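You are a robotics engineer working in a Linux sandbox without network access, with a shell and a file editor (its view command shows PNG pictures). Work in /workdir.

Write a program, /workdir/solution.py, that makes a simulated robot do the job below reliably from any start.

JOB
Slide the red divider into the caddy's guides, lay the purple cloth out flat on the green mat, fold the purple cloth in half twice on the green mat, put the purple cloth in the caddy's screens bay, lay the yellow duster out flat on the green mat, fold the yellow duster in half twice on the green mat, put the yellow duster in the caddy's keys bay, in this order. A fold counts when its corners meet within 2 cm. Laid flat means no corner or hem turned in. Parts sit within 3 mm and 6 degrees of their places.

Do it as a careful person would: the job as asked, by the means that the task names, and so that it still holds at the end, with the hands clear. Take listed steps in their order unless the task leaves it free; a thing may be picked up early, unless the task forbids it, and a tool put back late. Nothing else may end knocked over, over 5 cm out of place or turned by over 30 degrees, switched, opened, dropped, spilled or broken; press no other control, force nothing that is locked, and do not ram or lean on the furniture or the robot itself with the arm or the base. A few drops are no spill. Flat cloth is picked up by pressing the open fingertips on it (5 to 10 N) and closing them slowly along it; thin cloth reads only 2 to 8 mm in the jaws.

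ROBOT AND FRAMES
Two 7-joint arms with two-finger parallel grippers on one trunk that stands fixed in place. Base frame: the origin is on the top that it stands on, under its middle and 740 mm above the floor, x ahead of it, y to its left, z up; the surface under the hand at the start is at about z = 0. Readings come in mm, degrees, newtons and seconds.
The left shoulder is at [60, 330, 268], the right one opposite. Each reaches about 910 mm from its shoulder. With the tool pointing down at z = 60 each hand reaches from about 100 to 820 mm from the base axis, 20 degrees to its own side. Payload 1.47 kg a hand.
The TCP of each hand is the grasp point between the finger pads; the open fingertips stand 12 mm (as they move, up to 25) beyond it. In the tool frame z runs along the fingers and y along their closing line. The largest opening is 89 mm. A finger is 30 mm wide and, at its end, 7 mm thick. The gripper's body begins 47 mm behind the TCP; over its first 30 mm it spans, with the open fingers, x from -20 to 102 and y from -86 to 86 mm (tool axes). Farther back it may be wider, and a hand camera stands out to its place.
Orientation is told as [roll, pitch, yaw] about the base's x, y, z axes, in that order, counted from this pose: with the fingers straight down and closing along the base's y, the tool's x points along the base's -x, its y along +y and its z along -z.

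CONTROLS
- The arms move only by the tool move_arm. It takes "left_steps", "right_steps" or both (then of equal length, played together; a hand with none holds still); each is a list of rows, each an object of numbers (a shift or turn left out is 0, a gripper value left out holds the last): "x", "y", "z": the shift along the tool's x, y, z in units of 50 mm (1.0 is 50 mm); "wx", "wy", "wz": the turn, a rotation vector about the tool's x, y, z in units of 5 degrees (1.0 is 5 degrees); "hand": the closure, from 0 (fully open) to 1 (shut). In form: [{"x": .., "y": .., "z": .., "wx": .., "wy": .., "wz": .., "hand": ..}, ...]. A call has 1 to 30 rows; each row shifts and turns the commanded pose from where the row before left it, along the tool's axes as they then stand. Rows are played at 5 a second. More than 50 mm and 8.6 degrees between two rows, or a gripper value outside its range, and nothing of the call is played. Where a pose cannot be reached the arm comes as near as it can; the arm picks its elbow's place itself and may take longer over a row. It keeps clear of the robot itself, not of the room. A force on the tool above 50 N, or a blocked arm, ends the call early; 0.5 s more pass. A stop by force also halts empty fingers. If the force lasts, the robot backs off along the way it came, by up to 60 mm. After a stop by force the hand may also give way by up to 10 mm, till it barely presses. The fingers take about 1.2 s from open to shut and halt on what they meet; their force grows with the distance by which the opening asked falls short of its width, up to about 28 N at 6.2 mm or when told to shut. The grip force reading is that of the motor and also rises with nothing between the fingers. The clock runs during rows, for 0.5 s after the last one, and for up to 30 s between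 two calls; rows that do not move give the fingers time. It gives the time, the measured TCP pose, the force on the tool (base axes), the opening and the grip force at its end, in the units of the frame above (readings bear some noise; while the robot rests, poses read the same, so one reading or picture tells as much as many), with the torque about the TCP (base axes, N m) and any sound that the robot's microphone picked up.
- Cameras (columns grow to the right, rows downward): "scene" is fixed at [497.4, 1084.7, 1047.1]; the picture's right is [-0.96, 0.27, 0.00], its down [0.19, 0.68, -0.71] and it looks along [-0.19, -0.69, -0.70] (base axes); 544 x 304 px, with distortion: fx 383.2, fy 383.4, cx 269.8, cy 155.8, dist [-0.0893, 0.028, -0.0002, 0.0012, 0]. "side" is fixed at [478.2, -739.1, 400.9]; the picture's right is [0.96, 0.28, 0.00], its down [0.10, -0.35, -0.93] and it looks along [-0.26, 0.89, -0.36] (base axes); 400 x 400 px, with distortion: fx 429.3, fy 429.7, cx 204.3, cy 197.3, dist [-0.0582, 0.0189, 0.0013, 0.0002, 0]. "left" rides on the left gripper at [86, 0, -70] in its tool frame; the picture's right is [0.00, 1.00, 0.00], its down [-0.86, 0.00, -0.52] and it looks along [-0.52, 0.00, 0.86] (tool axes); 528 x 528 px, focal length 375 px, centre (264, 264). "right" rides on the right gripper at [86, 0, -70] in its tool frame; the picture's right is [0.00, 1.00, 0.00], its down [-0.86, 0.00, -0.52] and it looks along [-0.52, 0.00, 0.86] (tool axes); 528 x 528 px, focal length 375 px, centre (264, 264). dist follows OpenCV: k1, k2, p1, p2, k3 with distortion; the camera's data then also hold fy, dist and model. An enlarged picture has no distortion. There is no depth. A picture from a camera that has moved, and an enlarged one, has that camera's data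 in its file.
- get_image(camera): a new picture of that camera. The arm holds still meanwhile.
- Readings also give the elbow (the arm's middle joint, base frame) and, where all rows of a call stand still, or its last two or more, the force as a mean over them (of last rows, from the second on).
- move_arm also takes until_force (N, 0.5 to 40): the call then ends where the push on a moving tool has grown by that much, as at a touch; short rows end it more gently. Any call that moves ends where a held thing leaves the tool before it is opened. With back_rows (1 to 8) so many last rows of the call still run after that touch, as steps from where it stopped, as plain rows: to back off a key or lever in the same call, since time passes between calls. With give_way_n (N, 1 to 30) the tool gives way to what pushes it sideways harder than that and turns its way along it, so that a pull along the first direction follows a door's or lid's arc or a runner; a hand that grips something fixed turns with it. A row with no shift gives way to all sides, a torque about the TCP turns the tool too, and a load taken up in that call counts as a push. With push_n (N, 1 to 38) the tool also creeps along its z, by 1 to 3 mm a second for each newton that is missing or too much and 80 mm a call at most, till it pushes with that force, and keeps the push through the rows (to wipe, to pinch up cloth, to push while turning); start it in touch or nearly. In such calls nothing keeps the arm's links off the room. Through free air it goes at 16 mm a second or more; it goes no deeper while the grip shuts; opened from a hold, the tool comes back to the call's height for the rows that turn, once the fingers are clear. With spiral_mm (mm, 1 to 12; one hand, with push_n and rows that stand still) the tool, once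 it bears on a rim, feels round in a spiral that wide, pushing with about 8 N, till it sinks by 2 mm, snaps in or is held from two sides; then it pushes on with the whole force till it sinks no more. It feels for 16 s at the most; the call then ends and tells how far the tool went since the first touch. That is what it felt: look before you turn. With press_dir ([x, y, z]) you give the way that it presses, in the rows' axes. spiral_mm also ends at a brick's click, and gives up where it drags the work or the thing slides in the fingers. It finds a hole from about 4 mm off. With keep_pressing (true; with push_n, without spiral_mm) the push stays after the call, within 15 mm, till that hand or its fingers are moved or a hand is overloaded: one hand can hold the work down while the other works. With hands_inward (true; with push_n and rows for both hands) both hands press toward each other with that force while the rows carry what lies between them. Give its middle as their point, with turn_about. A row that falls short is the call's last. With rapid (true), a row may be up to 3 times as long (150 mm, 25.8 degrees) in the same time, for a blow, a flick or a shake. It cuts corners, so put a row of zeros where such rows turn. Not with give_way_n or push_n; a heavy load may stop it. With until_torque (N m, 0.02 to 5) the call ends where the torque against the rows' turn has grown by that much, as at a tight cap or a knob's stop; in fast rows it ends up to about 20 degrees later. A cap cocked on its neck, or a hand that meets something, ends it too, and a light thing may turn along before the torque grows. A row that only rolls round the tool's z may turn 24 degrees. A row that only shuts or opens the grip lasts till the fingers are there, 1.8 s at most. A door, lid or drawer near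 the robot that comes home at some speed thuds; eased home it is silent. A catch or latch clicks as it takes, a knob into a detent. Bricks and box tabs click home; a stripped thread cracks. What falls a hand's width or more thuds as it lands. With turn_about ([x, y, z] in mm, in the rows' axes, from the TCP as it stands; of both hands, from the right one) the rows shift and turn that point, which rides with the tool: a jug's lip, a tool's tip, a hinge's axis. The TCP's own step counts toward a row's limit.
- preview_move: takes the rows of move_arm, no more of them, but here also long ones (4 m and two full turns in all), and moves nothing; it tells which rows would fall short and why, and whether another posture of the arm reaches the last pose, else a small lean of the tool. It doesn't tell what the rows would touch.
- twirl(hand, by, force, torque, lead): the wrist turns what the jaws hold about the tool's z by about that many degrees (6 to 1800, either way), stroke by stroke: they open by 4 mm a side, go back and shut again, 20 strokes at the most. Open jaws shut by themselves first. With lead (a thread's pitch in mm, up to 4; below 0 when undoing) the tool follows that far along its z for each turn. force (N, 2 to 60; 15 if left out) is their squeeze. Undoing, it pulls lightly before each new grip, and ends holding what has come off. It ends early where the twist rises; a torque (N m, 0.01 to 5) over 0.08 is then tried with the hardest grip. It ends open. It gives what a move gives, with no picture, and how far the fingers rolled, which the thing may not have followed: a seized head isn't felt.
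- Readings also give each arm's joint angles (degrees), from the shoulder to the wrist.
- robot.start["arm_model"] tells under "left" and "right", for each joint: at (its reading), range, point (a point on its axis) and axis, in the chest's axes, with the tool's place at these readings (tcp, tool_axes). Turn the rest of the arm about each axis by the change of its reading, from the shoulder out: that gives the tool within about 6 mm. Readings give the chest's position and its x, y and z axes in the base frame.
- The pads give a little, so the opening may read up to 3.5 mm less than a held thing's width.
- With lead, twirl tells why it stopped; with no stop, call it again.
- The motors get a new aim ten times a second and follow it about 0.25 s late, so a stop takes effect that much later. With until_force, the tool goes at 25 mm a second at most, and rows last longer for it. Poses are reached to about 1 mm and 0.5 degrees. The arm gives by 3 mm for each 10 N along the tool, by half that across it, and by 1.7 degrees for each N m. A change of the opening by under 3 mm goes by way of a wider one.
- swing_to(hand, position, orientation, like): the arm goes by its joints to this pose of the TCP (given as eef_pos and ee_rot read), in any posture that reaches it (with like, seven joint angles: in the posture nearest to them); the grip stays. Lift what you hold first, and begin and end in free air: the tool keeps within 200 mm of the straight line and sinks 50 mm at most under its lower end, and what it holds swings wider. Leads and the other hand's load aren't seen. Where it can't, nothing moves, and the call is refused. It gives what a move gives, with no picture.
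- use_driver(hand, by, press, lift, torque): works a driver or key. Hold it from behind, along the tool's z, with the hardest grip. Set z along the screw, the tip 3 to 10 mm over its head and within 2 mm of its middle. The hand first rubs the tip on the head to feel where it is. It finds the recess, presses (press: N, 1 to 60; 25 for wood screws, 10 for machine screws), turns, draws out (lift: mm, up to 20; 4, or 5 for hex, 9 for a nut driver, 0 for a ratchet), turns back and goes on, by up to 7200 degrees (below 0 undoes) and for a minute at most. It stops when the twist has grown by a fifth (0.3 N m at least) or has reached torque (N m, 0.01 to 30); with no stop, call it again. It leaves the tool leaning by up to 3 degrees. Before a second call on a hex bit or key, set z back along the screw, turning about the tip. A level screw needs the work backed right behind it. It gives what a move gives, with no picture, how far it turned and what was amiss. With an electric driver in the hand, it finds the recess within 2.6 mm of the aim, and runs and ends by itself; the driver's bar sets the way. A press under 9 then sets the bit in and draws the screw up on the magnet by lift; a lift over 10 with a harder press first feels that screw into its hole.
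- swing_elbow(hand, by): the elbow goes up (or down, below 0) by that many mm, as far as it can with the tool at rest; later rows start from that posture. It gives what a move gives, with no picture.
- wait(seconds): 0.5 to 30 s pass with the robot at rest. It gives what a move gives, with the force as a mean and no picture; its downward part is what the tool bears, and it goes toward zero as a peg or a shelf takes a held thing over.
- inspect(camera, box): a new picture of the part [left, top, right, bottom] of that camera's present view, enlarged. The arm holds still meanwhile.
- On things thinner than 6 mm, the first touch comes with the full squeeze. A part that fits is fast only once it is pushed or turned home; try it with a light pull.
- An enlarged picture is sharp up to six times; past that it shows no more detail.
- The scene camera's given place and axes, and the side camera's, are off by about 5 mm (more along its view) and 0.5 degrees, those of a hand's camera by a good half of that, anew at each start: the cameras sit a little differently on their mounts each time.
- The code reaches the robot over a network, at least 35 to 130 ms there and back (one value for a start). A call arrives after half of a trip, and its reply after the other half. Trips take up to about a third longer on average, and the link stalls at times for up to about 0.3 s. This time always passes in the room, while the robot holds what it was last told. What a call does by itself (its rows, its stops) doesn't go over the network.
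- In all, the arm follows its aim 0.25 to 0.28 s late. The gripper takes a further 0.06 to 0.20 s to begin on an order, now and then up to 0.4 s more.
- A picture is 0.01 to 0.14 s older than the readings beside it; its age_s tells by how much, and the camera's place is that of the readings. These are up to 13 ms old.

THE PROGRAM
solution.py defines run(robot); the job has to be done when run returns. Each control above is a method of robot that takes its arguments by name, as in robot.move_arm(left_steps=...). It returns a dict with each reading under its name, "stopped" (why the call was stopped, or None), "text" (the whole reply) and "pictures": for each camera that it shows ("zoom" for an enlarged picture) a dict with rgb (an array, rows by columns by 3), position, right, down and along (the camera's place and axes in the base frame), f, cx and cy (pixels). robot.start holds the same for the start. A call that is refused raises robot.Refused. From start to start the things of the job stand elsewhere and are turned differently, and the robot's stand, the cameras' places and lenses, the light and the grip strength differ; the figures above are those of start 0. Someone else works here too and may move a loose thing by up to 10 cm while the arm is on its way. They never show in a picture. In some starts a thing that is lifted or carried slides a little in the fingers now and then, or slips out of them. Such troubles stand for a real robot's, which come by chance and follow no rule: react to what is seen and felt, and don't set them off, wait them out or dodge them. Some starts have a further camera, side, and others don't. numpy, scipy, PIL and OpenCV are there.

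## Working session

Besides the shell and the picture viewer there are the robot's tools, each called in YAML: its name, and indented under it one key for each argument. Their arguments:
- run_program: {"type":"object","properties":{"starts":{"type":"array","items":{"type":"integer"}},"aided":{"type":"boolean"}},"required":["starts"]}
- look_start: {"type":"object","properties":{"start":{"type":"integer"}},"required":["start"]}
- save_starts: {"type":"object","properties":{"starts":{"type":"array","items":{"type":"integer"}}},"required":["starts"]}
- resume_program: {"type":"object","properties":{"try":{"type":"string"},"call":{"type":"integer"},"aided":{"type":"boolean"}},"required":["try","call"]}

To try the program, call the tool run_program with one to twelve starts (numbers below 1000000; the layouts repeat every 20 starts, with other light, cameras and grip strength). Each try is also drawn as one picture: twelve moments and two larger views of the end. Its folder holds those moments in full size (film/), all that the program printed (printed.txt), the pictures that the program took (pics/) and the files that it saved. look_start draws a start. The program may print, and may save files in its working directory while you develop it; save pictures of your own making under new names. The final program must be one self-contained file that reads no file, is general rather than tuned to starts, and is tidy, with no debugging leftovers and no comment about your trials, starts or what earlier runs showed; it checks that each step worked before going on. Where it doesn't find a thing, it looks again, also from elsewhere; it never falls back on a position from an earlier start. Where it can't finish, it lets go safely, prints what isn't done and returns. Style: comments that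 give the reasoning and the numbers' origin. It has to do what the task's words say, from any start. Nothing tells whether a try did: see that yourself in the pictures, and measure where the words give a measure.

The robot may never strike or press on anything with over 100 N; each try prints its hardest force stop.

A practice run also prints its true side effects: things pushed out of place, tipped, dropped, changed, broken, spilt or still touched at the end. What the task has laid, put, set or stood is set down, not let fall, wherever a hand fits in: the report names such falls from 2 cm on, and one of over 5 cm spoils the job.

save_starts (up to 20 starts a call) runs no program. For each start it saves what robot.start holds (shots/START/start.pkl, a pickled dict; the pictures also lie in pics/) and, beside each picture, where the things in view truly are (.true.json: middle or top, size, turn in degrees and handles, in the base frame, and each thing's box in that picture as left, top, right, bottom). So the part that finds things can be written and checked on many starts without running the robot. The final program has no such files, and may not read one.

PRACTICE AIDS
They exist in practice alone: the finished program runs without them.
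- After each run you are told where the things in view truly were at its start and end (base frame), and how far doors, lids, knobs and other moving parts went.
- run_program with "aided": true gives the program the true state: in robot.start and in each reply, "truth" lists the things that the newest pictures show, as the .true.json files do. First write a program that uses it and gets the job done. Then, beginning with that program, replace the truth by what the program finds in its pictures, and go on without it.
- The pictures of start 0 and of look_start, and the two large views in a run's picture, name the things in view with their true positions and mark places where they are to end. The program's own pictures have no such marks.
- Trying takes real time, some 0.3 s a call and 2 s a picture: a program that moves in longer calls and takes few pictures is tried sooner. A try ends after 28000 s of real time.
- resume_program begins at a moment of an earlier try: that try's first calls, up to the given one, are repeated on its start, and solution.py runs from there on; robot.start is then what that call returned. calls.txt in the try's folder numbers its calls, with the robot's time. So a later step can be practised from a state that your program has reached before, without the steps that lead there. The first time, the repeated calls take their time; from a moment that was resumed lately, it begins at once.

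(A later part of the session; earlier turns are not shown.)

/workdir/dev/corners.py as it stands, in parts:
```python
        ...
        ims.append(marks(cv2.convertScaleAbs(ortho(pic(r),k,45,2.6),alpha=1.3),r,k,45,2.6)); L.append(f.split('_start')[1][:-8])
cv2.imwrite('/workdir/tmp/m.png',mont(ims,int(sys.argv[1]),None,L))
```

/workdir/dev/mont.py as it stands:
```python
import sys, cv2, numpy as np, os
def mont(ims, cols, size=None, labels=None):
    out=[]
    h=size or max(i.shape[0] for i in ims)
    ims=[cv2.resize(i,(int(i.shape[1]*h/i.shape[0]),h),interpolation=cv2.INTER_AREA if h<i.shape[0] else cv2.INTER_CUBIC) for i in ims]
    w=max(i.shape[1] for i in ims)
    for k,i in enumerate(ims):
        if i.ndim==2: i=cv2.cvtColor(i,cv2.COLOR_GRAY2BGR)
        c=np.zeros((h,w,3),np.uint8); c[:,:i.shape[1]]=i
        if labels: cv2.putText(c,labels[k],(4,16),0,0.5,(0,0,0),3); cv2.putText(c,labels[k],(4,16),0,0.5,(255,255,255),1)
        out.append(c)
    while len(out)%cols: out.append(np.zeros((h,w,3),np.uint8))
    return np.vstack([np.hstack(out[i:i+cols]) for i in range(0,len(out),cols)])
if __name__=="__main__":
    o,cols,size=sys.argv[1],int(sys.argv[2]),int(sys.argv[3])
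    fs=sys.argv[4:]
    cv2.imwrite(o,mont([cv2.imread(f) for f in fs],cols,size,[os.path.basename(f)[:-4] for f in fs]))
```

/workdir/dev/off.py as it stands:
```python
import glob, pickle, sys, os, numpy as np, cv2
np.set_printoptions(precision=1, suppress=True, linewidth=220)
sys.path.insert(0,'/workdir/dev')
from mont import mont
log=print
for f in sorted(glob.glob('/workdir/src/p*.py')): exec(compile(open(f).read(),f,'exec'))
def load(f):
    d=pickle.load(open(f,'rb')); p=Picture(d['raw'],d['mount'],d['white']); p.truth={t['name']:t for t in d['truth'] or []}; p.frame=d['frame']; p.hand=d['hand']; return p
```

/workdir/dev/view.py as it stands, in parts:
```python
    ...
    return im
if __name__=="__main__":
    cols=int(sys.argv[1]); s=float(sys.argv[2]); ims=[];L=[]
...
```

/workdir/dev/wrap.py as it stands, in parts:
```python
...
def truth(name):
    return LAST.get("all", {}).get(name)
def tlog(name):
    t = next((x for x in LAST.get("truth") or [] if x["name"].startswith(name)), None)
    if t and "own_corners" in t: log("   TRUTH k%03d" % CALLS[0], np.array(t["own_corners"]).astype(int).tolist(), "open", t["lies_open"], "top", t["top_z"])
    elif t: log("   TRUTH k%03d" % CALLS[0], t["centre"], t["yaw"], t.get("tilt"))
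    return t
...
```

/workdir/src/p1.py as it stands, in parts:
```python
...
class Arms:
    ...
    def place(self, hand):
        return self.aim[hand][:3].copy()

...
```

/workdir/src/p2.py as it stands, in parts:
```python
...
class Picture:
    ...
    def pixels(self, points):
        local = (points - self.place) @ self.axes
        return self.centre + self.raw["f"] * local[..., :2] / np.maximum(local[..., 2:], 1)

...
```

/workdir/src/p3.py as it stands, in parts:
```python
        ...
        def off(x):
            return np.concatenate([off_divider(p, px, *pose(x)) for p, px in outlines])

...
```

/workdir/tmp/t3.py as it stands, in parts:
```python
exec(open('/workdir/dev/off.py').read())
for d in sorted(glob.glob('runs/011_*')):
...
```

run_program:
  starts: [0,1,2,3,4,5,6,7,8,9,16,18]
  aided: true

```text
start 0: the program ran to its end; ended at 279 s after 172 calls; force stops 0; side effects: none; picture: runs/013_start0/film.png
truly, at the start (base frame, mm): red divider middle [303.0, -27.0, 34.0], turned -1.0 degrees; purple cloth middle [249.0, 497.0, 20.0], its own corners [[263.0, 506.0, 1.0], [242.0, 410.0, 1.0], [243.0, 420.0, 2.0], [193.0, 580.0, 1.0]], 21% lying open; green mat top [320.0, 190.0, 2.0], turned 90.0 degrees; caddy's screens bay top [240.0, -165.0, 4.0], turned -90.0 degrees; yellow duster middle [456.0, 494.0, 20.0], its own corners [[497.0, 484.0, 1.0], [463.0, 382.0, 1.0], [393.0, 466.0, 38.0], [493.0, 584.0, 1.0]], 28% lying open; caddy's keys bay top [420.0, -165.0, 4.0], turned -90.0 degrees; divider stand middle [303.0, -27.0, 11.0], turned -1.0 degrees; cleaning caddy middle [330.0, -165.0, 23.0], turned -90.0 degrees
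truly, at the end (base frame, mm): red divider middle [330.0, -165.0, 33.0], turned 90.0 degrees; purple cloth middle [439.0, 155.0, 7.0], its own corners [[506.0, 328.0, 1.0], [362.0, 142.0, 7.0], [469.0, 1.0, 3.0], [316.0, 176.0, 14.0]], 52% lying open; green mat top [320.0, 190.0, 2.0], turned 90.0 degrees; caddy's screens bay top [240.0, -165.0, 4.0], turned -90.0 degrees; yellow duster middle [456.0, 494.0, 20.0], its own corners [[497.0, 484.0, 1.0], [463.0, 382.0, 1.0], [393.0, 466.0, 38.0], [493.0, 584.0, 1.0]], 28% lying open; caddy's keys bay top [420.0, -165.0, 4.0], turned -90.0 degrees; divider stand middle [308.0, -17.0, 11.0], turned 0.0 degrees; cleaning caddy middle [330.0, -165.0, 23.0], turned -90.0 degrees

start 1: the program ran to its end; ended at 298 s after 231 calls; force stops 0; side effects: none; picture: runs/013_start1/film.png
truly, at the start (base frame, mm): red divider middle [203.0, -25.0, 34.0], turned -8.0 degrees; purple cloth middle [248.0, 497.0, 20.0], its own corners [[263.0, 506.0, 1.0], [242.0, 410.0, 1.0], [242.0, 420.0, 2.0], [193.0, 580.0, 1.0]], 21% lying open; green mat top [320.0, 190.0, 2.0], turned 90.0 degrees; caddy's screens bay top [240.0, -165.0, 4.0], turned -90.0 degrees; yellow duster middle [456.0, 494.0, 20.0], its own corners [[497.0, 484.0, 1.0], [463.0, 382.0, 1.0], [393.0, 466.0, 38.0], [493.0, 584.0, 1.0]], 28% lying open; caddy's keys bay top [420.0, -165.0, 4.0], turned -90.0 degrees; divider stand middle [203.0, -25.0, 11.0], turned -8.0 degrees; cleaning caddy middle [330.0, -165.0, 23.0], turned -90.0 degrees
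truly, at the end (base frame, mm): red divider middle [329.0, -158.0, 54.0], turned 90.0 degrees; purple cloth middle [248.0, 497.0, 20.0], its own corners [[263.0, 506.0, 1.0], [242.0, 410.0, 1.0], [242.0, 420.0, 2.0], [193.0, 580.0, 1.0]], 21% lying open; green mat top [320.0, 190.0, 2.0], turned 90.0 degrees; caddy's screens bay top [239.0, -166.0, 4.0], turned -90.0 degrees; yellow duster middle [456.0, 494.0, 20.0], its own corners [[497.0, 484.0, 1.0], [463.0, 382.0, 1.0], [393.0, 466.0, 38.0], [493.0, 584.0, 1.0]], 28% lying open; caddy's keys bay top [419.0, -167.0, 4.0], turned -90.0 degrees; cleaning caddy middle [329.0, -167.0, 23.0], turned -90.0 degrees; divider stand middle [203.0, -25.0, 11.0], turned -8.0 degrees; lead plug middle [260.0, -408.0, 7.0], turned 0.0 degrees; lead plug middle [296.0, -428.0, 7.0], turned 0.0 degrees

start 2: the program ran to its end; ended at 314 s after 179 calls; force stops 0; side effects: none; picture: runs/013_start2/film.png
truly, at the start (base frame, mm): red divider middle [270.0, -32.0, 34.0], turned -4.0 degrees; purple cloth middle [249.0, 497.0, 20.0], its own corners [[263.0, 506.0, 1.0], [242.0, 410.0, 1.0], [243.0, 420.0, 2.0], [193.0, 580.0, 1.0]], 21% lying open; green mat top [320.0, 190.0, 2.0], turned 90.0 degrees; caddy's screens bay top [240.0, -165.0, 4.0], turned -90.0 degrees; yellow duster middle [456.0, 494.0, 20.0], its own corners [[497.0, 484.0, 1.0], [463.0, 382.0, 1.0], [393.0, 466.0, 38.0], [493.0, 584.0, 1.0]], 28% lying open; caddy's keys bay top [420.0, -165.0, 4.0], turned -90.0 degrees; divider stand middle [270.0, -32.0, 11.0], turned -4.0 degrees; cleaning caddy middle [330.0, -165.0, 23.0], turned -90.0 degrees
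truly, at the end (base frame, mm): red divider middle [330.0, -165.0, 33.0], turned 90.0 degrees; purple cloth middle [260.0, -114.0, 27.0], its own corners [[287.0, -78.0, 48.0], [244.0, -13.0, 37.0], [276.0, -13.0, 45.0], [251.0, -203.0, 5.0]], 29% lying open; green mat top [320.0, 190.0, 2.0], turned 90.0 degrees; caddy's screens bay top [240.0, -165.0, 4.0], turned -90.0 degrees; yellow duster middle [456.0, 494.0, 20.0], its own corners [[497.0, 484.0, 1.0], [465.0, 382.0, 1.0], [393.0, 466.0, 38.0], [493.0, 584.0, 1.0]], 28% lying open; caddy's keys bay top [420.0, -165.0, 4.0], turned -90.0 degrees; cleaning caddy middle [330.0, -165.0, 23.0], turned -90.0 degrees; divider stand middle [270.0, -32.0, 11.0], turned -4.0 degrees; lead plug middle [188.0, -398.0, 7.0], turned 0.0 degrees; lead plug middle [260.0, -408.0, 7.0], turned 0.0 degrees; lead plug middle [224.0, -448.0, 7.0], turned 0.0 degrees; lead plug middle [296.0, -428.0, 7.0], turned 0.0 degrees; lead plug middle [152.0, -458.0, 7.0], turned 0.0 degrees

start 3: the program ran to its end; ended at 261 s after 147 calls; force stops 0; side effects: none; picture: runs/013_start3/film.png
truly, at the start (base frame, mm): red divider middle [307.0, -29.0, 34.0], turned 1.0 degrees; purple cloth middle [248.0, 497.0, 20.0], its own corners [[263.0, 506.0, 1.0], [242.0, 410.0, 1.0], [242.0, 420.0, 2.0], [193.0, 580.0, 1.0]], 21% lying open; green mat top [320.0, 190.0, 2.0], turned 90.0 degrees; caddy's screens bay top [240.0, -165.0, 4.0], turned -90.0 degrees; yellow duster middle [456.0, 494.0, 20.0], its own corners [[497.0, 484.0, 1.0], [463.0, 382.0, 1.0], [393.0, 466.0, 38.0], [493.0, 584.0, 1.0]], 28% lying open; caddy's keys bay top [420.0, -165.0, 4.0], turned -90.0 degrees; divider stand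 middle [307.0, -29.0, 11.0], turned 1.0 degrees; cleaning caddy middle [330.0, -165.0, 23.0], turned -90.0 degrees
truly, at the end (base frame, mm): red divider middle [330.0, -165.0, 33.0], turned 90.0 degrees; purple cloth middle [248.0, 497.0, 20.0], its own corners [[263.0, 506.0, 1.0], [242.0, 410.0, 1.0], [242.0, 420.0, 2.0], [193.0, 580.0, 1.0]], 21% lying open; green mat top [320.0, 190.0, 2.0], turned 90.0 degrees; caddy's screens bay top [240.0, -165.0, 4.0], turned -90.0 degrees; yellow duster middle [361.0, 164.0, 4.0], its own corners [[480.0, 300.0, 7.0], [246.0, 264.0, 20.0], [239.0, 31.0, 10.0], [473.0, 70.0, 3.0]], 94% lying open; caddy's keys bay top [420.0, -165.0, 4.0], turned -90.0 degrees; divider stand middle [307.0, -29.0, 11.0], turned 1.0 degrees; cleaning caddy middle [330.0, -165.0, 23.0], turned -90.0 degrees

start 4: the program ran to its end; ended at 235 s after 134 calls; force stops 0; side effects: none; picture: runs/013_start4/film.png
truly, at the start (base frame, mm): red divider middle [227.0, -31.0, 34.0], turned 3.0 degrees; purple cloth middle [249.0, 497.0, 20.0], its own corners [[263.0, 506.0, 1.0], [242.0, 410.0, 1.0], [243.0, 420.0, 2.0], [193.0, 580.0, 1.0]], 21% lying open; green mat top [320.0, 190.0, 2.0], turned 90.0 degrees; caddy's screens bay top [240.0, -165.0, 4.0], turned -90.0 degrees; yellow duster middle [456.0, 494.0, 20.0], its own corners [[497.0, 484.0, 1.0], [463.0, 382.0, 1.0], [393.0, 466.0, 38.0], [493.0, 584.0, 1.0]], 28% lying open; caddy's keys bay top [420.0, -165.0, 4.0], turned -90.0 degrees; divider stand middle [227.0, -31.0, 11.0], turned 3.0 degrees; cleaning caddy middle [330.0, -165.0, 23.0], turned -90.0 degrees
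truly, at the end (base frame, mm): red divider middle [331.0, -165.0, 33.0], turned 90.0 degrees; purple cloth middle [237.0, -174.0, 15.0], its own corners [[288.0, -122.0, 9.0], [258.0, -153.0, 5.0], [327.0, -166.0, 5.0], [246.0, -105.0, 5.0]], 23% lying open; green mat top [320.0, 190.0, 2.0], turned 90.0 degrees; caddy's screens bay top [241.0, -165.0, 4.0], turned -90.0 degrees; yellow duster middle [456.0, 494.0, 20.0], its own corners [[497.0, 484.0, 1.0], [463.0, 381.0, 1.0], [393.0, 466.0, 37.0], [493.0, 584.0, 1.0]], 28% lying open; caddy's keys bay top [421.0, -165.0, 4.0], turned -90.0 degrees; divider stand middle [227.0, -31.0, 11.0], turned 3.0 degrees; cleaning caddy middle [331.0, -165.0, 23.0], turned -90.0 degrees; lead plug middle [188.0, -398.0, 7.0], turned 0.0 degrees; lead plug middle [260.0, -408.0, 7.0], turned 0.0 degrees; lead plug middle [224.0, -448.0, 7.0], turned 0.0 degrees; lead plug middle [296.0, -428.0, 7.0], turned 0.0 degrees; lead plug middle [152.0, -458.0, 7.0], turned 0.0 degrees

start 5: the program ran to its end; ended at 287 s after 173 calls; force stops 2, the hardest at 50 N; side effects: screen caddy was pushed out of place; picture: runs/013_start5/film.png
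truly, at the start (base frame, mm): red divider middle [286.0, -30.0, 34.0], turned -1.0 degrees; purple cloth middle [248.0, 497.0, 20.0], its own corners [[263.0, 506.0, 1.0], [242.0, 410.0, 1.0], [242.0, 420.0, 2.0], [193.0, 580.0, 1.0]], 21% lying open; green mat top [320.0, 190.0, 2.0], turned 90.0 degrees; caddy's screens bay top [240.0, -165.0, 4.0], turned -90.0 degrees; yellow duster middle [456.0, 494.0, 20.0], its own corners [[497.0, 484.0, 1.0], [463.0, 382.0, 1.0], [393.0, 466.0, 38.0], [493.0, 584.0, 1.0]], 28% lying open; caddy's keys bay top [420.0, -165.0, 4.0], turned -90.0 degrees; divider stand middle [286.0, -30.0, 11.0], turned -1.0 degrees; cleaning caddy middle [330.0, -165.0, 23.0], turned -90.0 degrees
truly, at the end (base frame, mm): red divider middle [513.0, 136.0, 35.0], turned -32.0 degrees; purple cloth middle [248.0, 497.0, 19.0], its own corners [[263.0, 507.0, 1.0], [242.0, 410.0, 1.0], [242.0, 420.0, 2.0], [193.0, 580.0, 1.0]], 21% lying open; green mat top [320.0, 190.0, 2.0], turned 90.0 degrees; caddy's screens bay top [561.0, 212.0, 5.0], turned 148.0 degrees; yellow duster middle [365.0, 117.0, 18.0], its own corners [[466.0, 252.0, 10.0], [466.0, 75.0, 21.0], [293.0, -24.0, 19.0], [260.0, 185.0, 22.0]], 72% lying open; caddy's keys bay top [464.0, 60.0, 6.0], turned 148.0 degrees; divider stand middle [298.0, -2.0, 11.0], turned 0.0 degrees; cleaning caddy middle [513.0, 136.0, 24.0], turned 148.0 degrees; lead plug middle [296.0, -428.0, 7.0], turned 0.0 degrees; lead plug middle [224.0, -448.0, 7.0], turned 0.0 degrees

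start 6: the program ran to its end; ended at 268 s after 141 calls; force stops 0; side effects: none; picture: runs/013_start6/film.png
truly, at the start (base frame, mm): red divider middle [260.0, -25.0, 34.0], turned -7.0 degrees; purple cloth middle [249.0, 497.0, 20.0], its own corners [[263.0, 506.0, 1.0], [242.0, 410.0, 1.0], [243.0, 420.0, 2.0], [193.0, 580.0, 1.0]], 21% lying open; green mat top [320.0, 190.0, 2.0], turned 90.0 degrees; caddy's screens bay top [240.0, -165.0, 4.0], turned -90.0 degrees; yellow duster middle [456.0, 494.0, 20.0], its own corners [[497.0, 484.0, 1.0], [463.0, 382.0, 1.0], [393.0, 466.0, 38.0], [493.0, 584.0, 1.0]], 28% lying open; caddy's keys bay top [420.0, -165.0, 4.0], turned -90.0 degrees; divider stand middle [260.0, -25.0, 11.0], turned -7.0 degrees; cleaning caddy middle [330.0, -165.0, 23.0], turned -90.0 degrees
truly, at the end (base frame, mm): red divider middle [329.0, -165.0, 33.0], turned 90.0 degrees; purple cloth middle [355.0, 179.0, 4.0], its own corners [[251.0, 313.0, 6.0], [473.0, 295.0, 12.0], [470.0, 54.0, 21.0], [228.0, 68.0, 10.0]], 95% lying open; green mat top [320.0, 190.0, 2.0], turned 90.0 degrees; caddy's screens bay top [239.0, -165.0, 4.0], turned -90.0 degrees; yellow duster middle [457.0, 493.0, 20.0], its own corners [[497.0, 484.0, 1.0], [467.0, 379.0, 1.0], [393.0, 466.0, 34.0], [493.0, 584.0, 1.0]], 29% lying open; caddy's keys bay top [419.0, -165.0, 4.0], turned -90.0 degrees; divider stand middle [260.0, -28.0, 11.0], turned -7.0 degrees; cleaning caddy middle [329.0, -165.0, 23.0], turned -90.0 degrees

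start 7: the program ran to its end; ended at 267 s after 156 calls; force stops 0; side effects: none; picture: runs/013_start7/film.png
truly, at the start (base frame, mm): red divider middle [314.0, -27.0, 34.0], turned -2.0 degrees; purple cloth middle [248.0, 497.0, 20.0], its own corners [[263.0, 506.0, 1.0], [242.0, 410.0, 1.0], [242.0, 420.0, 2.0], [193.0, 580.0, 1.0]], 21% lying open; green mat top [320.0, 190.0, 2.0], turned 90.0 degrees; caddy's screens bay top [240.0, -165.0, 4.0], turned -90.0 degrees; yellow duster middle [456.0, 494.0, 20.0], its own corners [[497.0, 484.0, 1.0], [463.0, 382.0, 1.0], [393.0, 466.0, 38.0], [493.0, 584.0, 1.0]], 28% lying open; caddy's keys bay top [420.0, -165.0, 4.0], turned -90.0 degrees; divider stand middle [314.0, -27.0, 11.0], turned -2.0 degrees; cleaning caddy middle [330.0, -165.0, 23.0], turned -90.0 degrees
truly, at the end (base frame, mm): red divider middle [331.0, -164.0, 33.0], turned 90.0 degrees; purple cloth middle [248.0, 497.0, 20.0], its own corners [[263.0, 506.0, 1.0], [242.0, 410.0, 1.0], [242.0, 420.0, 2.0], [193.0, 580.0, 1.0]], 21% lying open; green mat top [320.0, 190.0, 2.0], turned 90.0 degrees; caddy's screens bay top [241.0, -165.0, 4.0], turned -90.0 degrees; yellow duster middle [400.0, -153.0, 21.0], its own corners [[452.0, -80.0, 12.0], [488.0, -186.0, 13.0], [463.0, -144.0, 7.0], [354.0, -63.0, 47.0]], 30% lying open; caddy's keys bay top [421.0, -165.0, 4.0], turned -90.0 degrees; cleaning caddy middle [331.0, -165.0, 23.0], turned -90.0 degrees; divider stand middle [314.0, -27.0, 11.0], turned -2.0 degrees; lead plug middle [260.0, -408.0, 7.0], turned 0.0 degrees; lead plug middle [296.0, -428.0, 7.0], turned 0.0 degrees; lead plug middle [188.0, -398.0, 7.0], turned 0.0 degrees

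start 8: the program ran to its end; ended at 171 s after 143 calls; force stops 0; side effects: divider is still touched; picture: runs/013_start8/film.png
truly, at the start (base frame, mm): red divider middle [296.0, -26.0, 34.0], turned -5.0 degrees; purple cloth middle [249.0, 497.0, 20.0], its own corners [[263.0, 506.0, 1.0], [242.0, 410.0, 1.0], [243.0, 420.0, 2.0], [193.0, 580.0, 1.0]], 21% lying open; green mat top [320.0, 190.0, 2.0], turned 90.0 degrees; caddy's screens bay top [240.0, -165.0, 4.0], turned -90.0 degrees; yellow duster middle [456.0, 494.0, 20.0], its own corners [[497.0, 484.0, 1.0], [463.0, 382.0, 1.0], [393.0, 466.0, 38.0], [493.0, 584.0, 1.0]], 28% lying open; caddy's keys bay top [420.0, -165.0, 4.0], turned -90.0 degrees; divider stand middle [296.0, -26.0, 11.0], turned -5.0 degrees; cleaning caddy middle [330.0, -165.0, 23.0], turned -90.0 degrees
truly, at the end (base frame, mm): red divider middle [332.0, -157.0, 71.0], turned 90.0 degrees; purple cloth middle [249.0, 497.0, 20.0], its own corners [[263.0, 506.0, 1.0], [242.0, 410.0, 1.0], [243.0, 420.0, 2.0], [193.0, 580.0, 1.0]], 21% lying open; green mat top [320.0, 190.0, 2.0], turned 90.0 degrees; caddy's screens bay top [240.0, -169.0, 4.0], turned -90.0 degrees; yellow duster middle [456.0, 494.0, 20.0], its own corners [[497.0, 484.0, 1.0], [463.0, 382.0, 1.0], [393.0, 466.0, 38.0], [493.0, 584.0, 1.0]], 28% lying open; caddy's keys bay top [420.0, -170.0, 4.0], turned -90.0 degrees; cleaning caddy middle [330.0, -170.0, 23.0], turned -90.0 degrees; divider stand middle [296.0, -26.0, 11.0], turned -5.0 degrees; lead plug middle [260.0, -408.0, 7.0], turned 0.0 degrees; lead plug middle [296.0, -428.0, 7.0], turned 0.0 degrees; lead plug middle [188.0, -398.0, 7.0], turned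 0.0 degrees; lead plug middle [224.0, -448.0, 7.0], turned 0.0 degrees

start 9: the program ran to its end; ended at 251 s after 133 calls; force stops 0; side effects: none; picture: runs/013_start9/film.png
truly, at the start (base frame, mm): red divider middle [292.0, -31.0, 34.0], turned 5.0 degrees; purple cloth middle [249.0, 497.0, 20.0], its own corners [[263.0, 506.0, 1.0], [242.0, 410.0, 1.0], [243.0, 420.0, 2.0], [193.0, 580.0, 1.0]], 21% lying open; green mat top [320.0, 190.0, 2.0], turned 90.0 degrees; caddy's screens bay top [240.0, -165.0, 4.0], turned -90.0 degrees; yellow duster middle [456.0, 494.0, 20.0], its own corners [[497.0, 484.0, 1.0], [463.0, 382.0, 1.0], [393.0, 466.0, 38.0], [493.0, 584.0, 1.0]], 28% lying open; caddy's keys bay top [420.0, -165.0, 4.0], turned -90.0 degrees; divider stand middle [292.0, -31.0, 11.0], turned 5.0 degrees; cleaning caddy middle [330.0, -165.0, 23.0], turned -90.0 degrees
truly, at the end (base frame, mm): red divider middle [331.0, -165.0, 33.0], turned 90.0 degrees; purple cloth middle [249.0, 497.0, 20.0], its own corners [[263.0, 506.0, 1.0], [242.0, 410.0, 1.0], [243.0, 420.0, 2.0], [193.0, 580.0, 1.0]], 21% lying open; green mat top [320.0, 190.0, 2.0], turned 90.0 degrees; caddy's screens bay top [241.0, -165.0, 4.0], turned -90.0 degrees; yellow duster middle [429.0, 227.0, 9.0], its own corners [[350.0, 241.0, 19.0], [444.0, 308.0, 10.0], [317.0, 183.0, 3.0], [515.0, 105.0, 7.0]], 43% lying open; caddy's keys bay top [421.0, -164.0, 4.0], turned -90.0 degrees; divider stand middle [292.0, -31.0, 11.0], turned 5.0 degrees; cleaning caddy middle [331.0, -164.0, 23.0], turned -90.0 degrees

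start 16: the program ran to its end; ended at 243 s after 139 calls; force stops 0; side effects: none; picture: runs/013_start16/film.png
truly, at the start (base frame, mm): red divider middle [293.0, -24.0, 34.0], turned 4.0 degrees; purple cloth middle [248.0, 497.0, 20.0], its own corners [[263.0, 506.0, 1.0], [242.0, 410.0, 1.0], [242.0, 420.0, 2.0], [193.0, 580.0, 1.0]], 21% lying open; green mat top [320.0, 190.0, 2.0], turned 90.0 degrees; caddy's screens bay top [240.0, -165.0, 4.0], turned -90.0 degrees; yellow duster middle [456.0, 494.0, 20.0], its own corners [[497.0, 484.0, 1.0], [463.0, 382.0, 1.0], [393.0, 466.0, 38.0], [493.0, 584.0, 1.0]], 28% lying open; caddy's keys bay top [420.0, -165.0, 4.0], turned -90.0 degrees; divider stand middle [293.0, -24.0, 11.0], turned 4.0 degrees; cleaning caddy middle [330.0, -165.0, 23.0], turned -90.0 degrees
truly, at the end (base frame, mm): red divider middle [330.0, -165.0, 33.0], turned 90.0 degrees; purple cloth middle [232.0, -134.0, 19.0], its own corners [[253.0, -19.0, 23.0], [190.0, -81.0, 35.0], [307.0, -192.0, 5.0], [286.0, -104.0, 48.0]], 33% lying open; green mat top [320.0, 190.0, 2.0], turned 90.0 degrees; caddy's screens bay top [240.0, -165.0, 4.0], turned -90.0 degrees; yellow duster middle [456.0, 494.0, 20.0], its own corners [[497.0, 484.0, 1.0], [463.0, 382.0, 1.0], [393.0, 466.0, 38.0], [493.0, 584.0, 1.0]], 28% lying open; caddy's keys bay top [420.0, -165.0, 4.0], turned -90.0 degrees; cleaning caddy middle [330.0, -165.0, 23.0], turned -90.0 degrees; divider stand middle [293.0, -23.0, 11.0], turned 4.0 degrees; lead plug middle [188.0, -398.0, 7.0], turned 0.0 degrees; lead plug middle [260.0, -408.0, 7.0], turned 0.0 degrees; lead plug middle [224.0, -448.0, 7.0], turned 0.0 degrees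; lead plug middle [296.0, -428.0, 7.0], turned 0.0 degrees; lead plug middle [152.0, -458.0, 7.0], turned 0.0 degrees

start 18: the program ran to its end; ended at 263 s after 140 calls; force stops 0; side effects: none; picture: runs/013_start18/film.png
truly, at the start (base frame, mm): red divider middle [259.0, -27.0, 34.0], turned 0.0 degrees; purple cloth middle [249.0, 497.0, 20.0], its own corners [[263.0, 506.0, 1.0], [242.0, 410.0, 1.0], [243.0, 420.0, 2.0], [193.0, 580.0, 1.0]], 21% lying open; green mat top [320.0, 190.0, 2.0], turned 90.0 degrees; caddy's screens bay top [240.0, -165.0, 4.0], turned -90.0 degrees; yellow duster middle [456.0, 494.0, 20.0], its own corners [[497.0, 484.0, 1.0], [463.0, 382.0, 1.0], [393.0, 466.0, 38.0], [493.0, 584.0, 1.0]], 28% lying open; caddy's keys bay top [420.0, -165.0, 4.0], turned -90.0 degrees; divider stand middle [259.0, -27.0, 11.0], turned 0.0 degrees; cleaning caddy middle [330.0, -165.0, 23.0], turned -90.0 degrees
truly, at the end (base frame, mm): red divider middle [331.0, -165.0, 33.0], turned 90.0 degrees; purple cloth middle [249.0, 497.0, 20.0], its own corners [[263.0, 506.0, 1.0], [242.0, 410.0, 1.0], [243.0, 420.0, 2.0], [193.0, 580.0, 1.0]], 21% lying open; green mat top [320.0, 190.0, 2.0], turned 90.0 degrees; caddy's screens bay top [240.0, -165.0, 4.0], turned -90.0 degrees; yellow duster middle [393.0, 195.0, 4.0], its own corners [[265.0, 319.0, 3.0], [495.0, 304.0, 15.0], [519.0, 75.0, 1.0], [291.0, 100.0, 27.0]], 95% lying open; caddy's keys bay top [420.0, -165.0, 4.0], turned -90.0 degrees; divider stand middle [259.0, -27.0, 11.0], turned 0.0 degrees; cleaning caddy middle [330.0, -165.0, 23.0], turned -90.0 degrees
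```

```bash
cd /workdir && cat > dev/stages.py <<'EOF'
exec(open('/workdir/dev/off.py').read())
import re
def ortho(p, c=(345,185), half=200, s=0.5, z=3):
    n=int(2*half*s); u=(np.arange(n)+.5)/s-half
    Y,X=np.meshgrid(c[1]-u,c[0]-u)
    uv=p.pixels(np.dstack([X,Y,np.full_like(X,z)])).astype(np.float32)-.5
    im=cv2.remap(np.ascontiguousarray(p.raw["rgb"][:,:,::-1]),uv[...,0],uv[...,1],cv2.INTER_LINEAR)
    im=cv2.convertScaleAbs(im,alpha=min(1.8,235/np.percentile(im,99)))
    for t in p.truth.values():
        for i,k in enumerate(t.get("own_corners",[])):
            u,v=int((c[1]-k[1]+half)*s),int((c[0]-k[0]+half)*s)
            cv2.circle(im,(u,v),2,(0,0,255),-1); cv2.putText(im,"%d"%i+(":%d"%k[2] if s>0.7 else ""),(u+3,v),0,0.35,(255,255,255),1)
    return im
if __name__=="__main__":
    s=float(sys.argv[1]); cols=int(sys.argv[2]); ims=[];L=[]
    for d in sys.argv[3:]:
        d,_,sl=d.partition(':')
        txt=open(d+'/log.txt').read()
        ks=re.findall(r"SHAPE (k\d+)",txt) or re.findall(r"TRUTH (k\d+).*\nSHAPE",txt)
        if sl: ks=eval("ks[%s]"%sl)
        for k in ks:
            p=load(d+'/'+k+'.pkl'); c=p.place[:2] if abs(p.place[1]-185)>150 else (345,185)
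            ims.append(ortho(p,c,s=s)); L.append(d.split('start')[1]+' '+k)
        while len(ims)%cols and not os.environ.get('PACK'): ims.append(ims[0]*0); L.append('')
    cv2.imwrite('/workdir/tmp/m.png',mont(ims,cols,None,L))
EOF
python3 dev/stages.py 0.48 8 $(for s in 0 2 3 4 5 6 7 9 16 18; do echo runs/013_start$s:1:9; done); for s in 0 1 2 3 4 5 6 7 8 9 16 18; do echo -n "$s: "; grep -E "^SPAN|^END|^Unfin|Error|FLAT|FOLD|Unfinished:" runs/013_start$s/log.txt | tr '\n' ';' | cut -c1-250; echo; done
```

```text
0: SPAN 312.7 1.50 1.80;SPAN 234.4 1.80 1.60;SPAN 323.6 1.60 2.2;<run_path>.Unfinished: the purple does not lie flat;END real 522.9;

1: <run_path>.Unfinished: the divider does not sit in the guides;END real 329.8;

2: SPAN 300.3 1.50 2.4;SPAN 189.5 2.2 2.5;SPAN 337.0 1.90 1.50;SPAN 236.5 1.90 2.4;FLAT;FOLD1;FOLD2;END real 681.5;

3: SPAN 171.1 2.6 2.00;SPAN 216.8 1.80 1.90;SPAN 198.7 1.90 2.6;SPAN 227.3 1.50 2.5;SPAN 236.5 1.60 2.3;<run_path>.Unfinished: the yellow does not lie flat;END real 505.5;

4: SPAN 337.0 1.80 1.90;SPAN 230.4 2.6 1.70;FLAT;FOLD1;FOLD2;END real 479.4;

5: SPAN 304.7 2.3 2.1;SPAN 337.0 1.60 2.5;SPAN 184.8 1.90 2.8;<run_path>.Unfinished: the yellow does not lie flat;END real 539.2;

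6: SPAN 322.1 2.1 1.90;SPAN 232.4 1.60 1.60;SPAN 165.4 1.30 2.00;SPAN 230.0 2.1 1.80;SPAN 237.3 1.90 1.70;<run_path>.Unfinished: the purple does not lie flat;END real 530.7;

7: SPAN 316.0 2.5 2.1;SPAN 233.0 2.1 1.90;SPAN 245.7 2.2 1.20;FLAT;FOLD1;FOLD2;END real 563.2;

8: <run_path>.Unfinished: the divider does not enter the guides;END real 160.3;

9: SPAN 328.0 2.1 2.3;SPAN 238.7 2.4 2.1;SPAN 230.5 1.40 2.1;SPAN 238.3 0.10 2.1;SPAN 284.8 2.5 2.00;<run_path>.Unfinished: the yellow does not lie flat;END real 480.0;

16: SPAN 300.3 2.3 2.5;SPAN 227.9 1.60 2.00;FLAT;FOLD1;FOLD2;END real 512.6;

18: SPAN 295.0 1.80 2.1;SPAN 237.9 1.20 2.5;SPAN 243.9 1.80 1.60;<run_path>.Unfinished: the yellow does not lie flat;END real 485.5;
```

View /workdir/tmp/m.png

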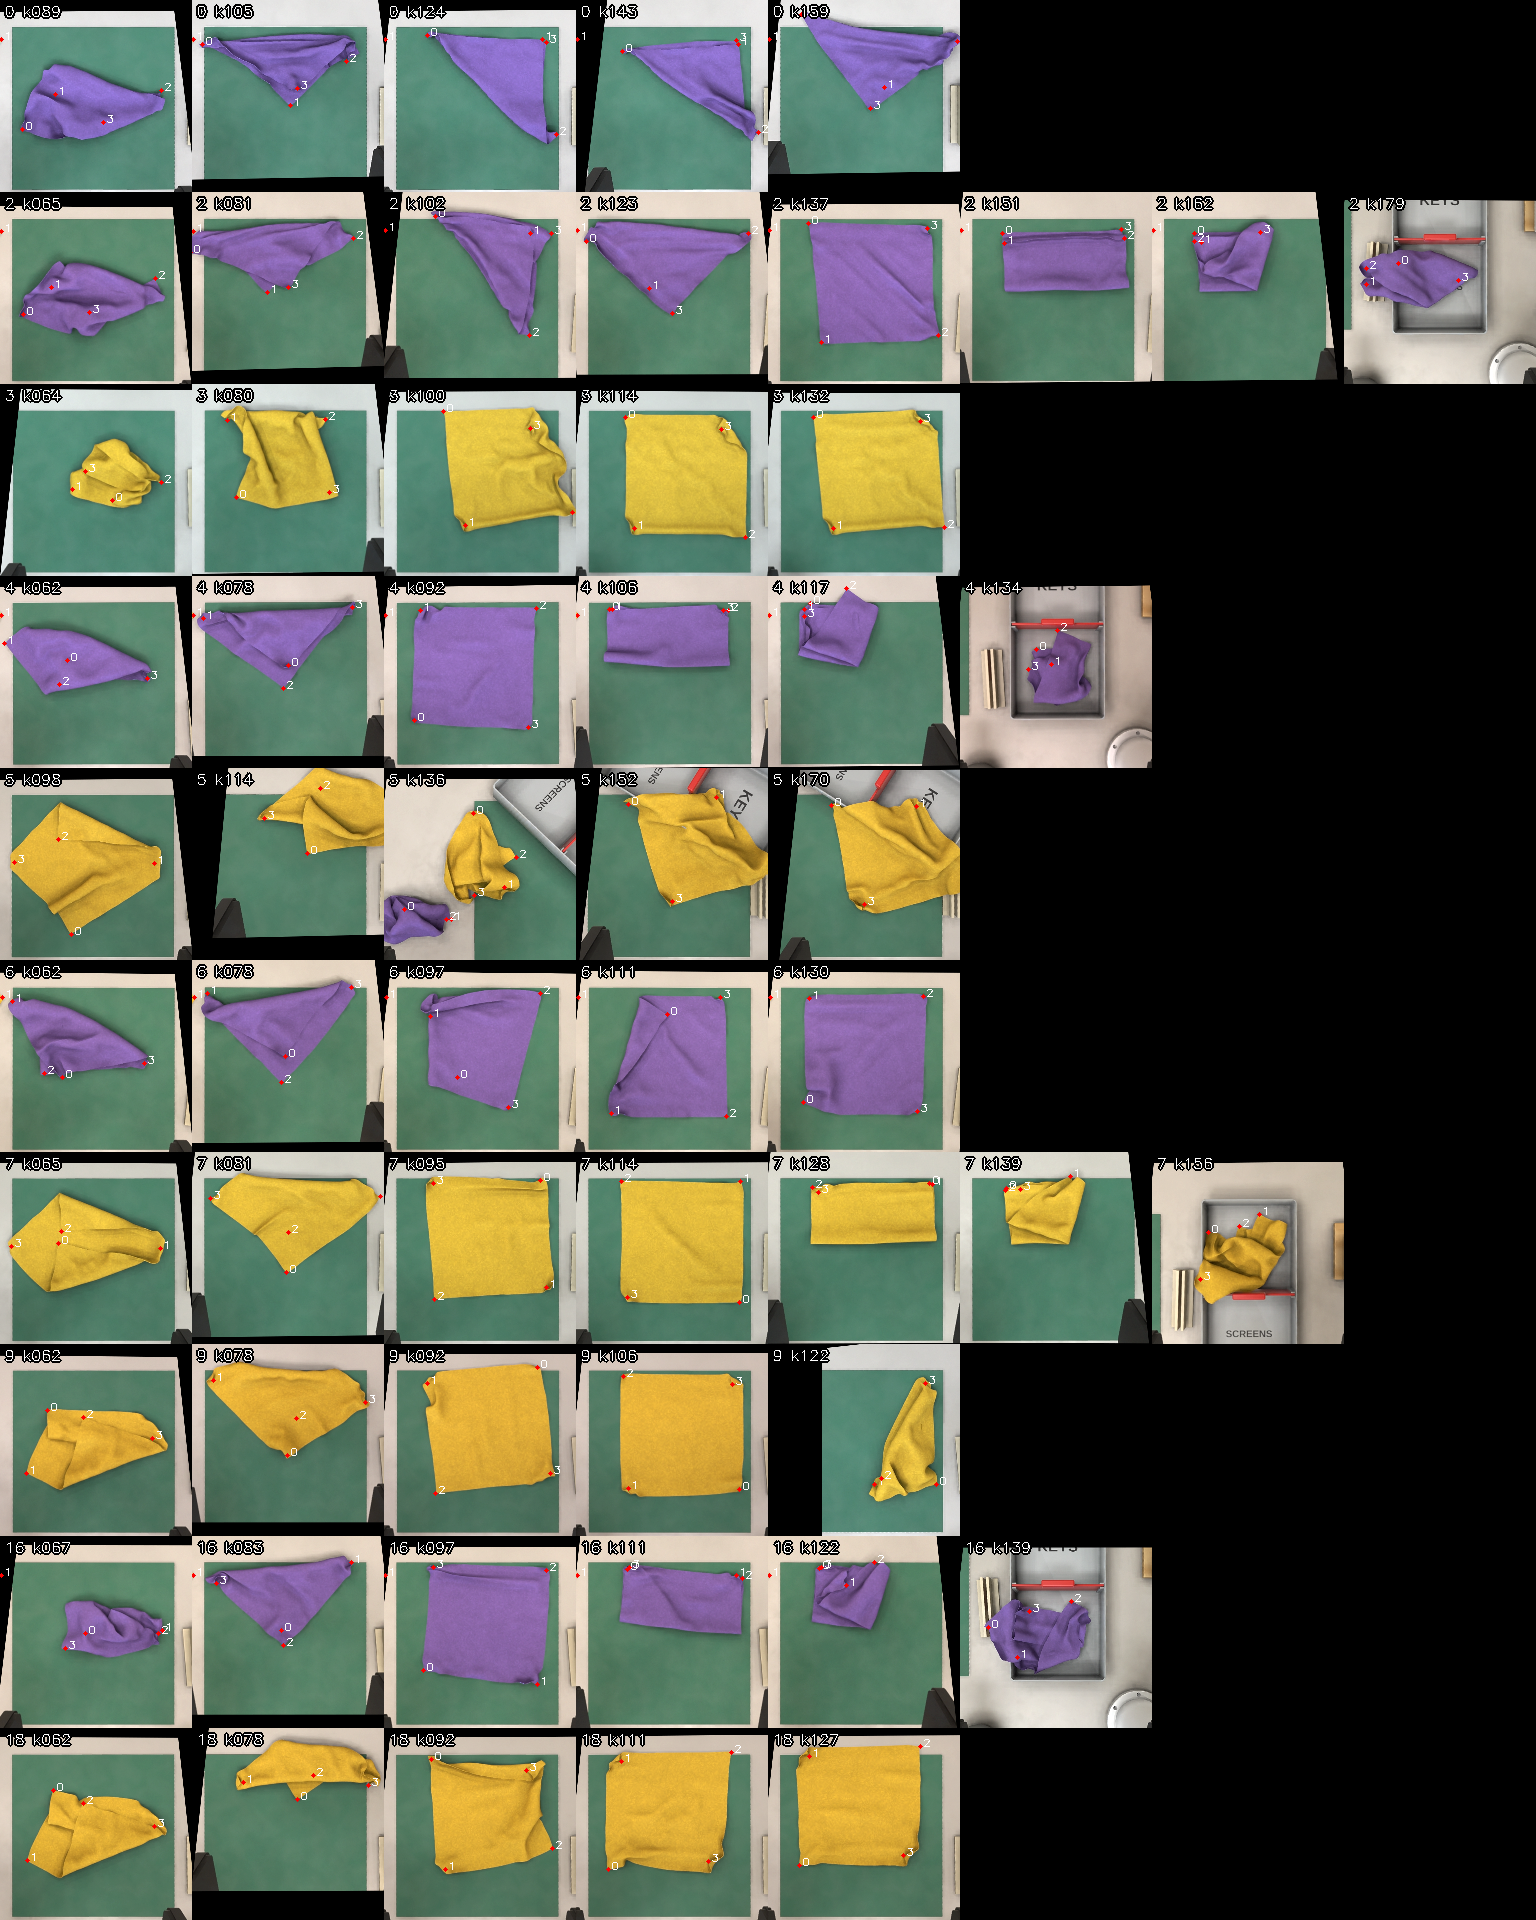

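```bash
cd /workdir && awk '/TRUTH k098/,/TRUTH k136/' runs/013_start5/log.txt | grep -E "STOP|TAKE|DRAG|SPAN|mv#1(0[6-9]|1[01])" | sed 's/  */ /g' | cut -c1-300; echo; echo ==8; awk '/CADDY/,0' runs/013_start8/log.txt | sed 's/  */ /g; s/STOP.*/STOP/' | cut -c1-140 | head -28;  echo ==1; grep -E "CADDY|fit|TRUTH" runs/013_start1/log.txt | head -12 | cut -c1-120; for s in 0 5; do grep -E "CADDY|fit|TRUTH" runs/013_start$s/log.txt | head -5 | cut -c1-120; done
```

```text
TAKE 0 {'left': 2.3, 'right': 2.1}
 mv#106 15 t=163.5 T=180 l [321.2 342.6 316.6 -90. -0.2 0.6] e[ 1.1 -1.8 -3.4] F[ 0.3 -6. -0.2] o2.3 r [317.1 38. 316.3 -89.5 -0.2 -1.2] e[-2.9 0.1 -3.7] F[-0.2 6.7 -0.7] o2.1 
 mv#107 6 t=164.9 T=184 l [321.3 344.2 315.8 -90.5 -0.3 0.8] e[ 1.2 -17. -4.2] F[ 0.5 -6.5 -0.2] o2.3 r [316.7 36.5 317.1 -89.1 0. -1.5] e[-3.3 15.3 -2.9] F[ 0.8 8.1 -0.5] o2.1 {'until_force': 3} STOP stopped in row 4 (left hand): the force on the tool changed by as much as was asked; the commanded 
SPAN 304.7 2.3 2.1
 mv#108 16 t=168.7 T=198 l [448.5 344.7 37.9 -45. 0.5 -0.1] e[-1.6 1.2 -0.1] F[ -0.4 -12.3 -0.5] o2.1 r [ 451.4 38.1 38.4 -135. -0.3 -0.3] e[ 1.4 -0.7 0.4] F[ 0.4 12.2 -0.5] o2.1 
 mv#109 5 t=172.4 T=209 l [449.2 349.4 120.7 -44.2 -0.1 -0.9] e[-0.9 5.9 0.7] F[ 0.6 -0.1 0.5] o20.3 r [ 451.5 32.8 117.7 -135.6 -0.1 0.8] e[ 1.5 -6. -2.3] F[0.3 0.2 0.5] o19.9 
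 mv#110 7 t=174.4 T=213 r [ 351.1 -143.8 261. -147.2 -0.3 0.6] e[ 1.1 -3.8 1. ] F[-0.6 0. 0. ] o19.9 
 mv#111 20 t=179.1 T=216 l [ 288.5 178.7 334.1 -179.3 -19. -1. ] e[ 3. 1.5 -1.7] F[-0.5 0. -0.3] o88.7 
 mv#118 9 t=187.3 T=232 l [ 379.1 143.1 29.6 -125.2 0.3 -0.7] e[10. 0.3 -1.9] F[ 0.1 -0.2 0.3] o42.0 r [424.1 -65.3 33.4 -35.6 -0.6 0.4] e[9.2 3.1 3.9] F[-0.3 -0.9 4.5] o45.7 {'push_n': 7} STOP stopped in row 1 (right hand): the held thing left the tool; the commanded pose is now the measured one
TAKE 0 {'left': 0.0, 'right': 34.8}
TAKE 10 {'left': 2.8, 'right': 14.8}
SPAN 337.0 1.60 2.5

==8
CADDY Rect(middle=array([ 329.3, -163.8]), angle=0.04367055519658436, size=array([360., 180.]))
 mv#26 10 t=51.7 T=48 r [ 222.8 -97.1 336.8 -124.7 -10.7 -15.7] e[ 0.1 -1.5 1. ] F[-0.3 -0.1 0.2] o89.0 
 mv#28 10 t=54.9 T=50 r [ 243.2 50. 177.2 -184.1 -18.9 1.5] e[-0.6 -0.4 1.4] F[-0.2 0.6 -0.1] o89.0 
 mv#30 6 t=56.9 T=52 r [ 232.1 -87.5 176.9 -184.1 -18.9 1.5] e[-1.4 1.7 1.1] F[-0.2 -0.7 -0.1] o89.0 
 divider fit [np.float64(0.65)] [295.8 -24.4 5.4] [ -1.2 0. 175.6]
 TRUTH k031 [296.0, -26.0, 34.0] -5.0 0
 mv#32 5 t=58.6 T=54 r [ 296.5 -24.9 125. -184.4 0.1 -0.1] e[0.9 0.7 2.6] F[ 0.1 0.5 -0.4] o40.5 
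 mv#34 6 t=61.6 T=57 r [ 294.9 -26.4 63. -184.4 0.1 -0. ] e[-0.7 -0.8 0.6] F[ 0.4 -0.2 -0.3] o40.5 {'until_force': 6} 
 mv#35 2 t=63.4 T=58 r [ 294.9 -26.5 62.9 -184.4 0.1 -0. ] e[-0.7 -0.9 0.5] F[-0. 0. 0.1] o11.9 
 mv#36 6 t=65.1 T=59 r [ 295.1 -26.4 125.4 -184.4 -0. -0.1] e[-0.5 -0.8 1.4] F[0. 0.6 0. ] o11.9 
 mv#37 14 t=68.5 T=62 r [ 328.6 -165. 124.9 -90. 0.2 0. ] e[-0.7 -1.2 0.9] F[ 0. -0.2 -0.1] o11.9 
 labels 32.3 Rect(middle=array([ 419.5, -164.3]), angle=90.0, size=array([81., 22.])) Rect(middle=array([ 239.5, -164.3]), angle=90.0, size=
 labels 2.00 Rect(middle=array([ 239.5, -164.3]), angle=90.0, size=array([95., 14.])) Rect(middle=array([ 419.5, -164.3]), angle=90.0, size=
 TRUTH k038 [328.0, -164.0, 96.0] 90.0 0
 mv#39 2 t=69.5 T=63 r [ 328.5 -165. 124.8 -90. 0.2 0. ] e[-0.8 -1.2 0.8] F[ 0.2 0.2 -0.3] o11.9 
 mv#40 17 t=71.6 T=65 r [ 328.6 -164. 102.6 -90. 0.2 0. ] e[-0.7 -0.2 45.6] F[-0.4 0.3 0.1] o11.9 {'until_force': 4} STOP
 mv#41 1 t=72.3 T=65 r [ 328.2 -164.4 107.4 -90. 0.2 0. ] e[-0.4 -0.4 -0.2] F[-1.6 0.3 -1.5] o11.9 
 mv#42 2 t=73.2 T=66 r [ 329.8 -164.9 107.1 -90. -0.3 0.1] e[ 0.5 -0. -0.5] F[ 0.1 -0.4 0.7] o11.9 
 mv#43 13 t=74.4 T=67 r [ 330.2 -164.5 102.7 -90. -0.3 -0. ] e[ 0.9 0.4 45.7] F[-0.8 0. 0.2] o11.9 {'until_force': 4} STOP
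 mv#44 1 t=75.1 T=68 r [ 329.4 -164.8 107.8 -90. -0.3 0.1] e[-0.8 -0.3 0.1] F[-0.2 0.6 -0.7] o11.9 
 mv#45 2 t=76.1 T=69 r [ 329.1 -163.6 108.7 -90. 0.2 0. ] e[-0.2 -0.9 1. ] F[ 0.1 -0.7 -0.5] o11.9 
 mv#46 13 t=77.4 T=70 r [ 329.7 -163.1 102.5 -90. 0.2 -0.1] e[ 0.4 -0.4 45.5] F[-0.1 0.5 -0.2] o11.9 {'until_force': 4} STOP
 mv#47 1 t=78.1 T=70 r [ 329.5 -163.2 106.6 -90. 0.2 0. ] e[-0.2 -0.1 -0.9] F[ 0.1 0.4 -0.6] o11.9 
 mv#48 2 t=79.0 T=71 r [ 328. -163.8 107. -90. -0.3 0.2] e[-0.2 -0. -0.5] F[ 0. 0.2 -0.2] o11.9 
 mv#49 13 t=80.2 T=72 r [ 327.9 -163.9 102.3 -90. -0.3 0.2] e[-0.3 -0.1 45.3] F[-1. -0.6 -0.2] o11.9 {'until_force': 4} STOP
 mv#50 1 t=81.0 T=73 r [ 327.7 -164.1 107.5 -90. -0.3 0.1] e[-0.2 -0.2 0.2] F[-0.6 0.7 -0.4] o11.9 
 mv#51 2 t=81.9 T=73 r [ 330. -163.5 107.2 -90. 0.2 0. ] e[-0.4 0.3 -0.1] F[ 0.4 0.5 -0.4] o11.9 
 mv#52 13 t=83.1 T=74 r [ 329.4 -163.6 102.2 -90. 0.2 0. ] e[-1. 0.2 45.2] F[-0.5 -0.2 -1. ] o11.9 {'until_force': 4} STOP
==1
CADDY Rect(middle=array([ 329. , -164.1]), angle=0.10286702155516991, size=array([360., 180.]))
  divider fit [np.float64(-0.07)] [353.4 880.7 385.7] [ 11.7  21.9 132.4]
   TRUTH k033 [203.0, -25.0, 34.0] -8.0 0
  divider fit [np.float64(0.51)] [202.2 -23.7   5.3] [ -1.7   0.1 172.3]
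   TRUTH k045 [203.0, -25.0, 34.0] -8.0 0
   TRUTH k052 [326.0, -159.0, 94.0] 90.0 0
  divider fit [np.float64(0.86)] [ 328.4 -147.1   27.5] [ -0.1 -15.1  90.3]
   TRUTH k152 [329.0, -155.0, 55.0] 90.0 15
   TRUTH k159 [327.0, -156.0, 96.0] 90.0 15
  divider fit [np.float64(0.91)] [ 328.  -149.3   27.9] [ -0.3 -14.8  90.5]
   TRUTH k169 [329.0, -157.0, 54.0] 91.0 15
   TRUTH k176 [329.0, -158.0, 96.0] 90.0 15
CADDY Rect(middle=array([ 329. , -165.2]), angle=0.04397219360255633, size=array([360., 180.]))
  divider fit [np.float64(0.55)] [302.5 -26.4   4.3] [ -1.8   0.1 179.3]
   TRUTH k031 [303.0, -27.0, 34.0] -1.00 0
   TRUTH k038 [329.0, -162.0, 97.0] 90.0 0
  divider fit [np.float64(0.58)] [ 329.1 -165.1    5. ] [-0.5 -0.4 90.3]
CADDY Rect(middle=array([ 329.5, -163.1]), angle=-0.028043152488947953, size=array([360., 180.]))
  divider fit [np.float64(0.56)] [285.9 -27.9   6. ] [ -1.7   0.1 178.5]
   TRUTH k031 [286.0, -30.0, 34.0] -1.00 0
   TRUTH k038 [330.0, -162.0, 91.0] 90.0 0
  divider fit [np.float64(0.55)] [ 329.7 -163.6    6.5] [ 0.3 -0.5 89.9]
```

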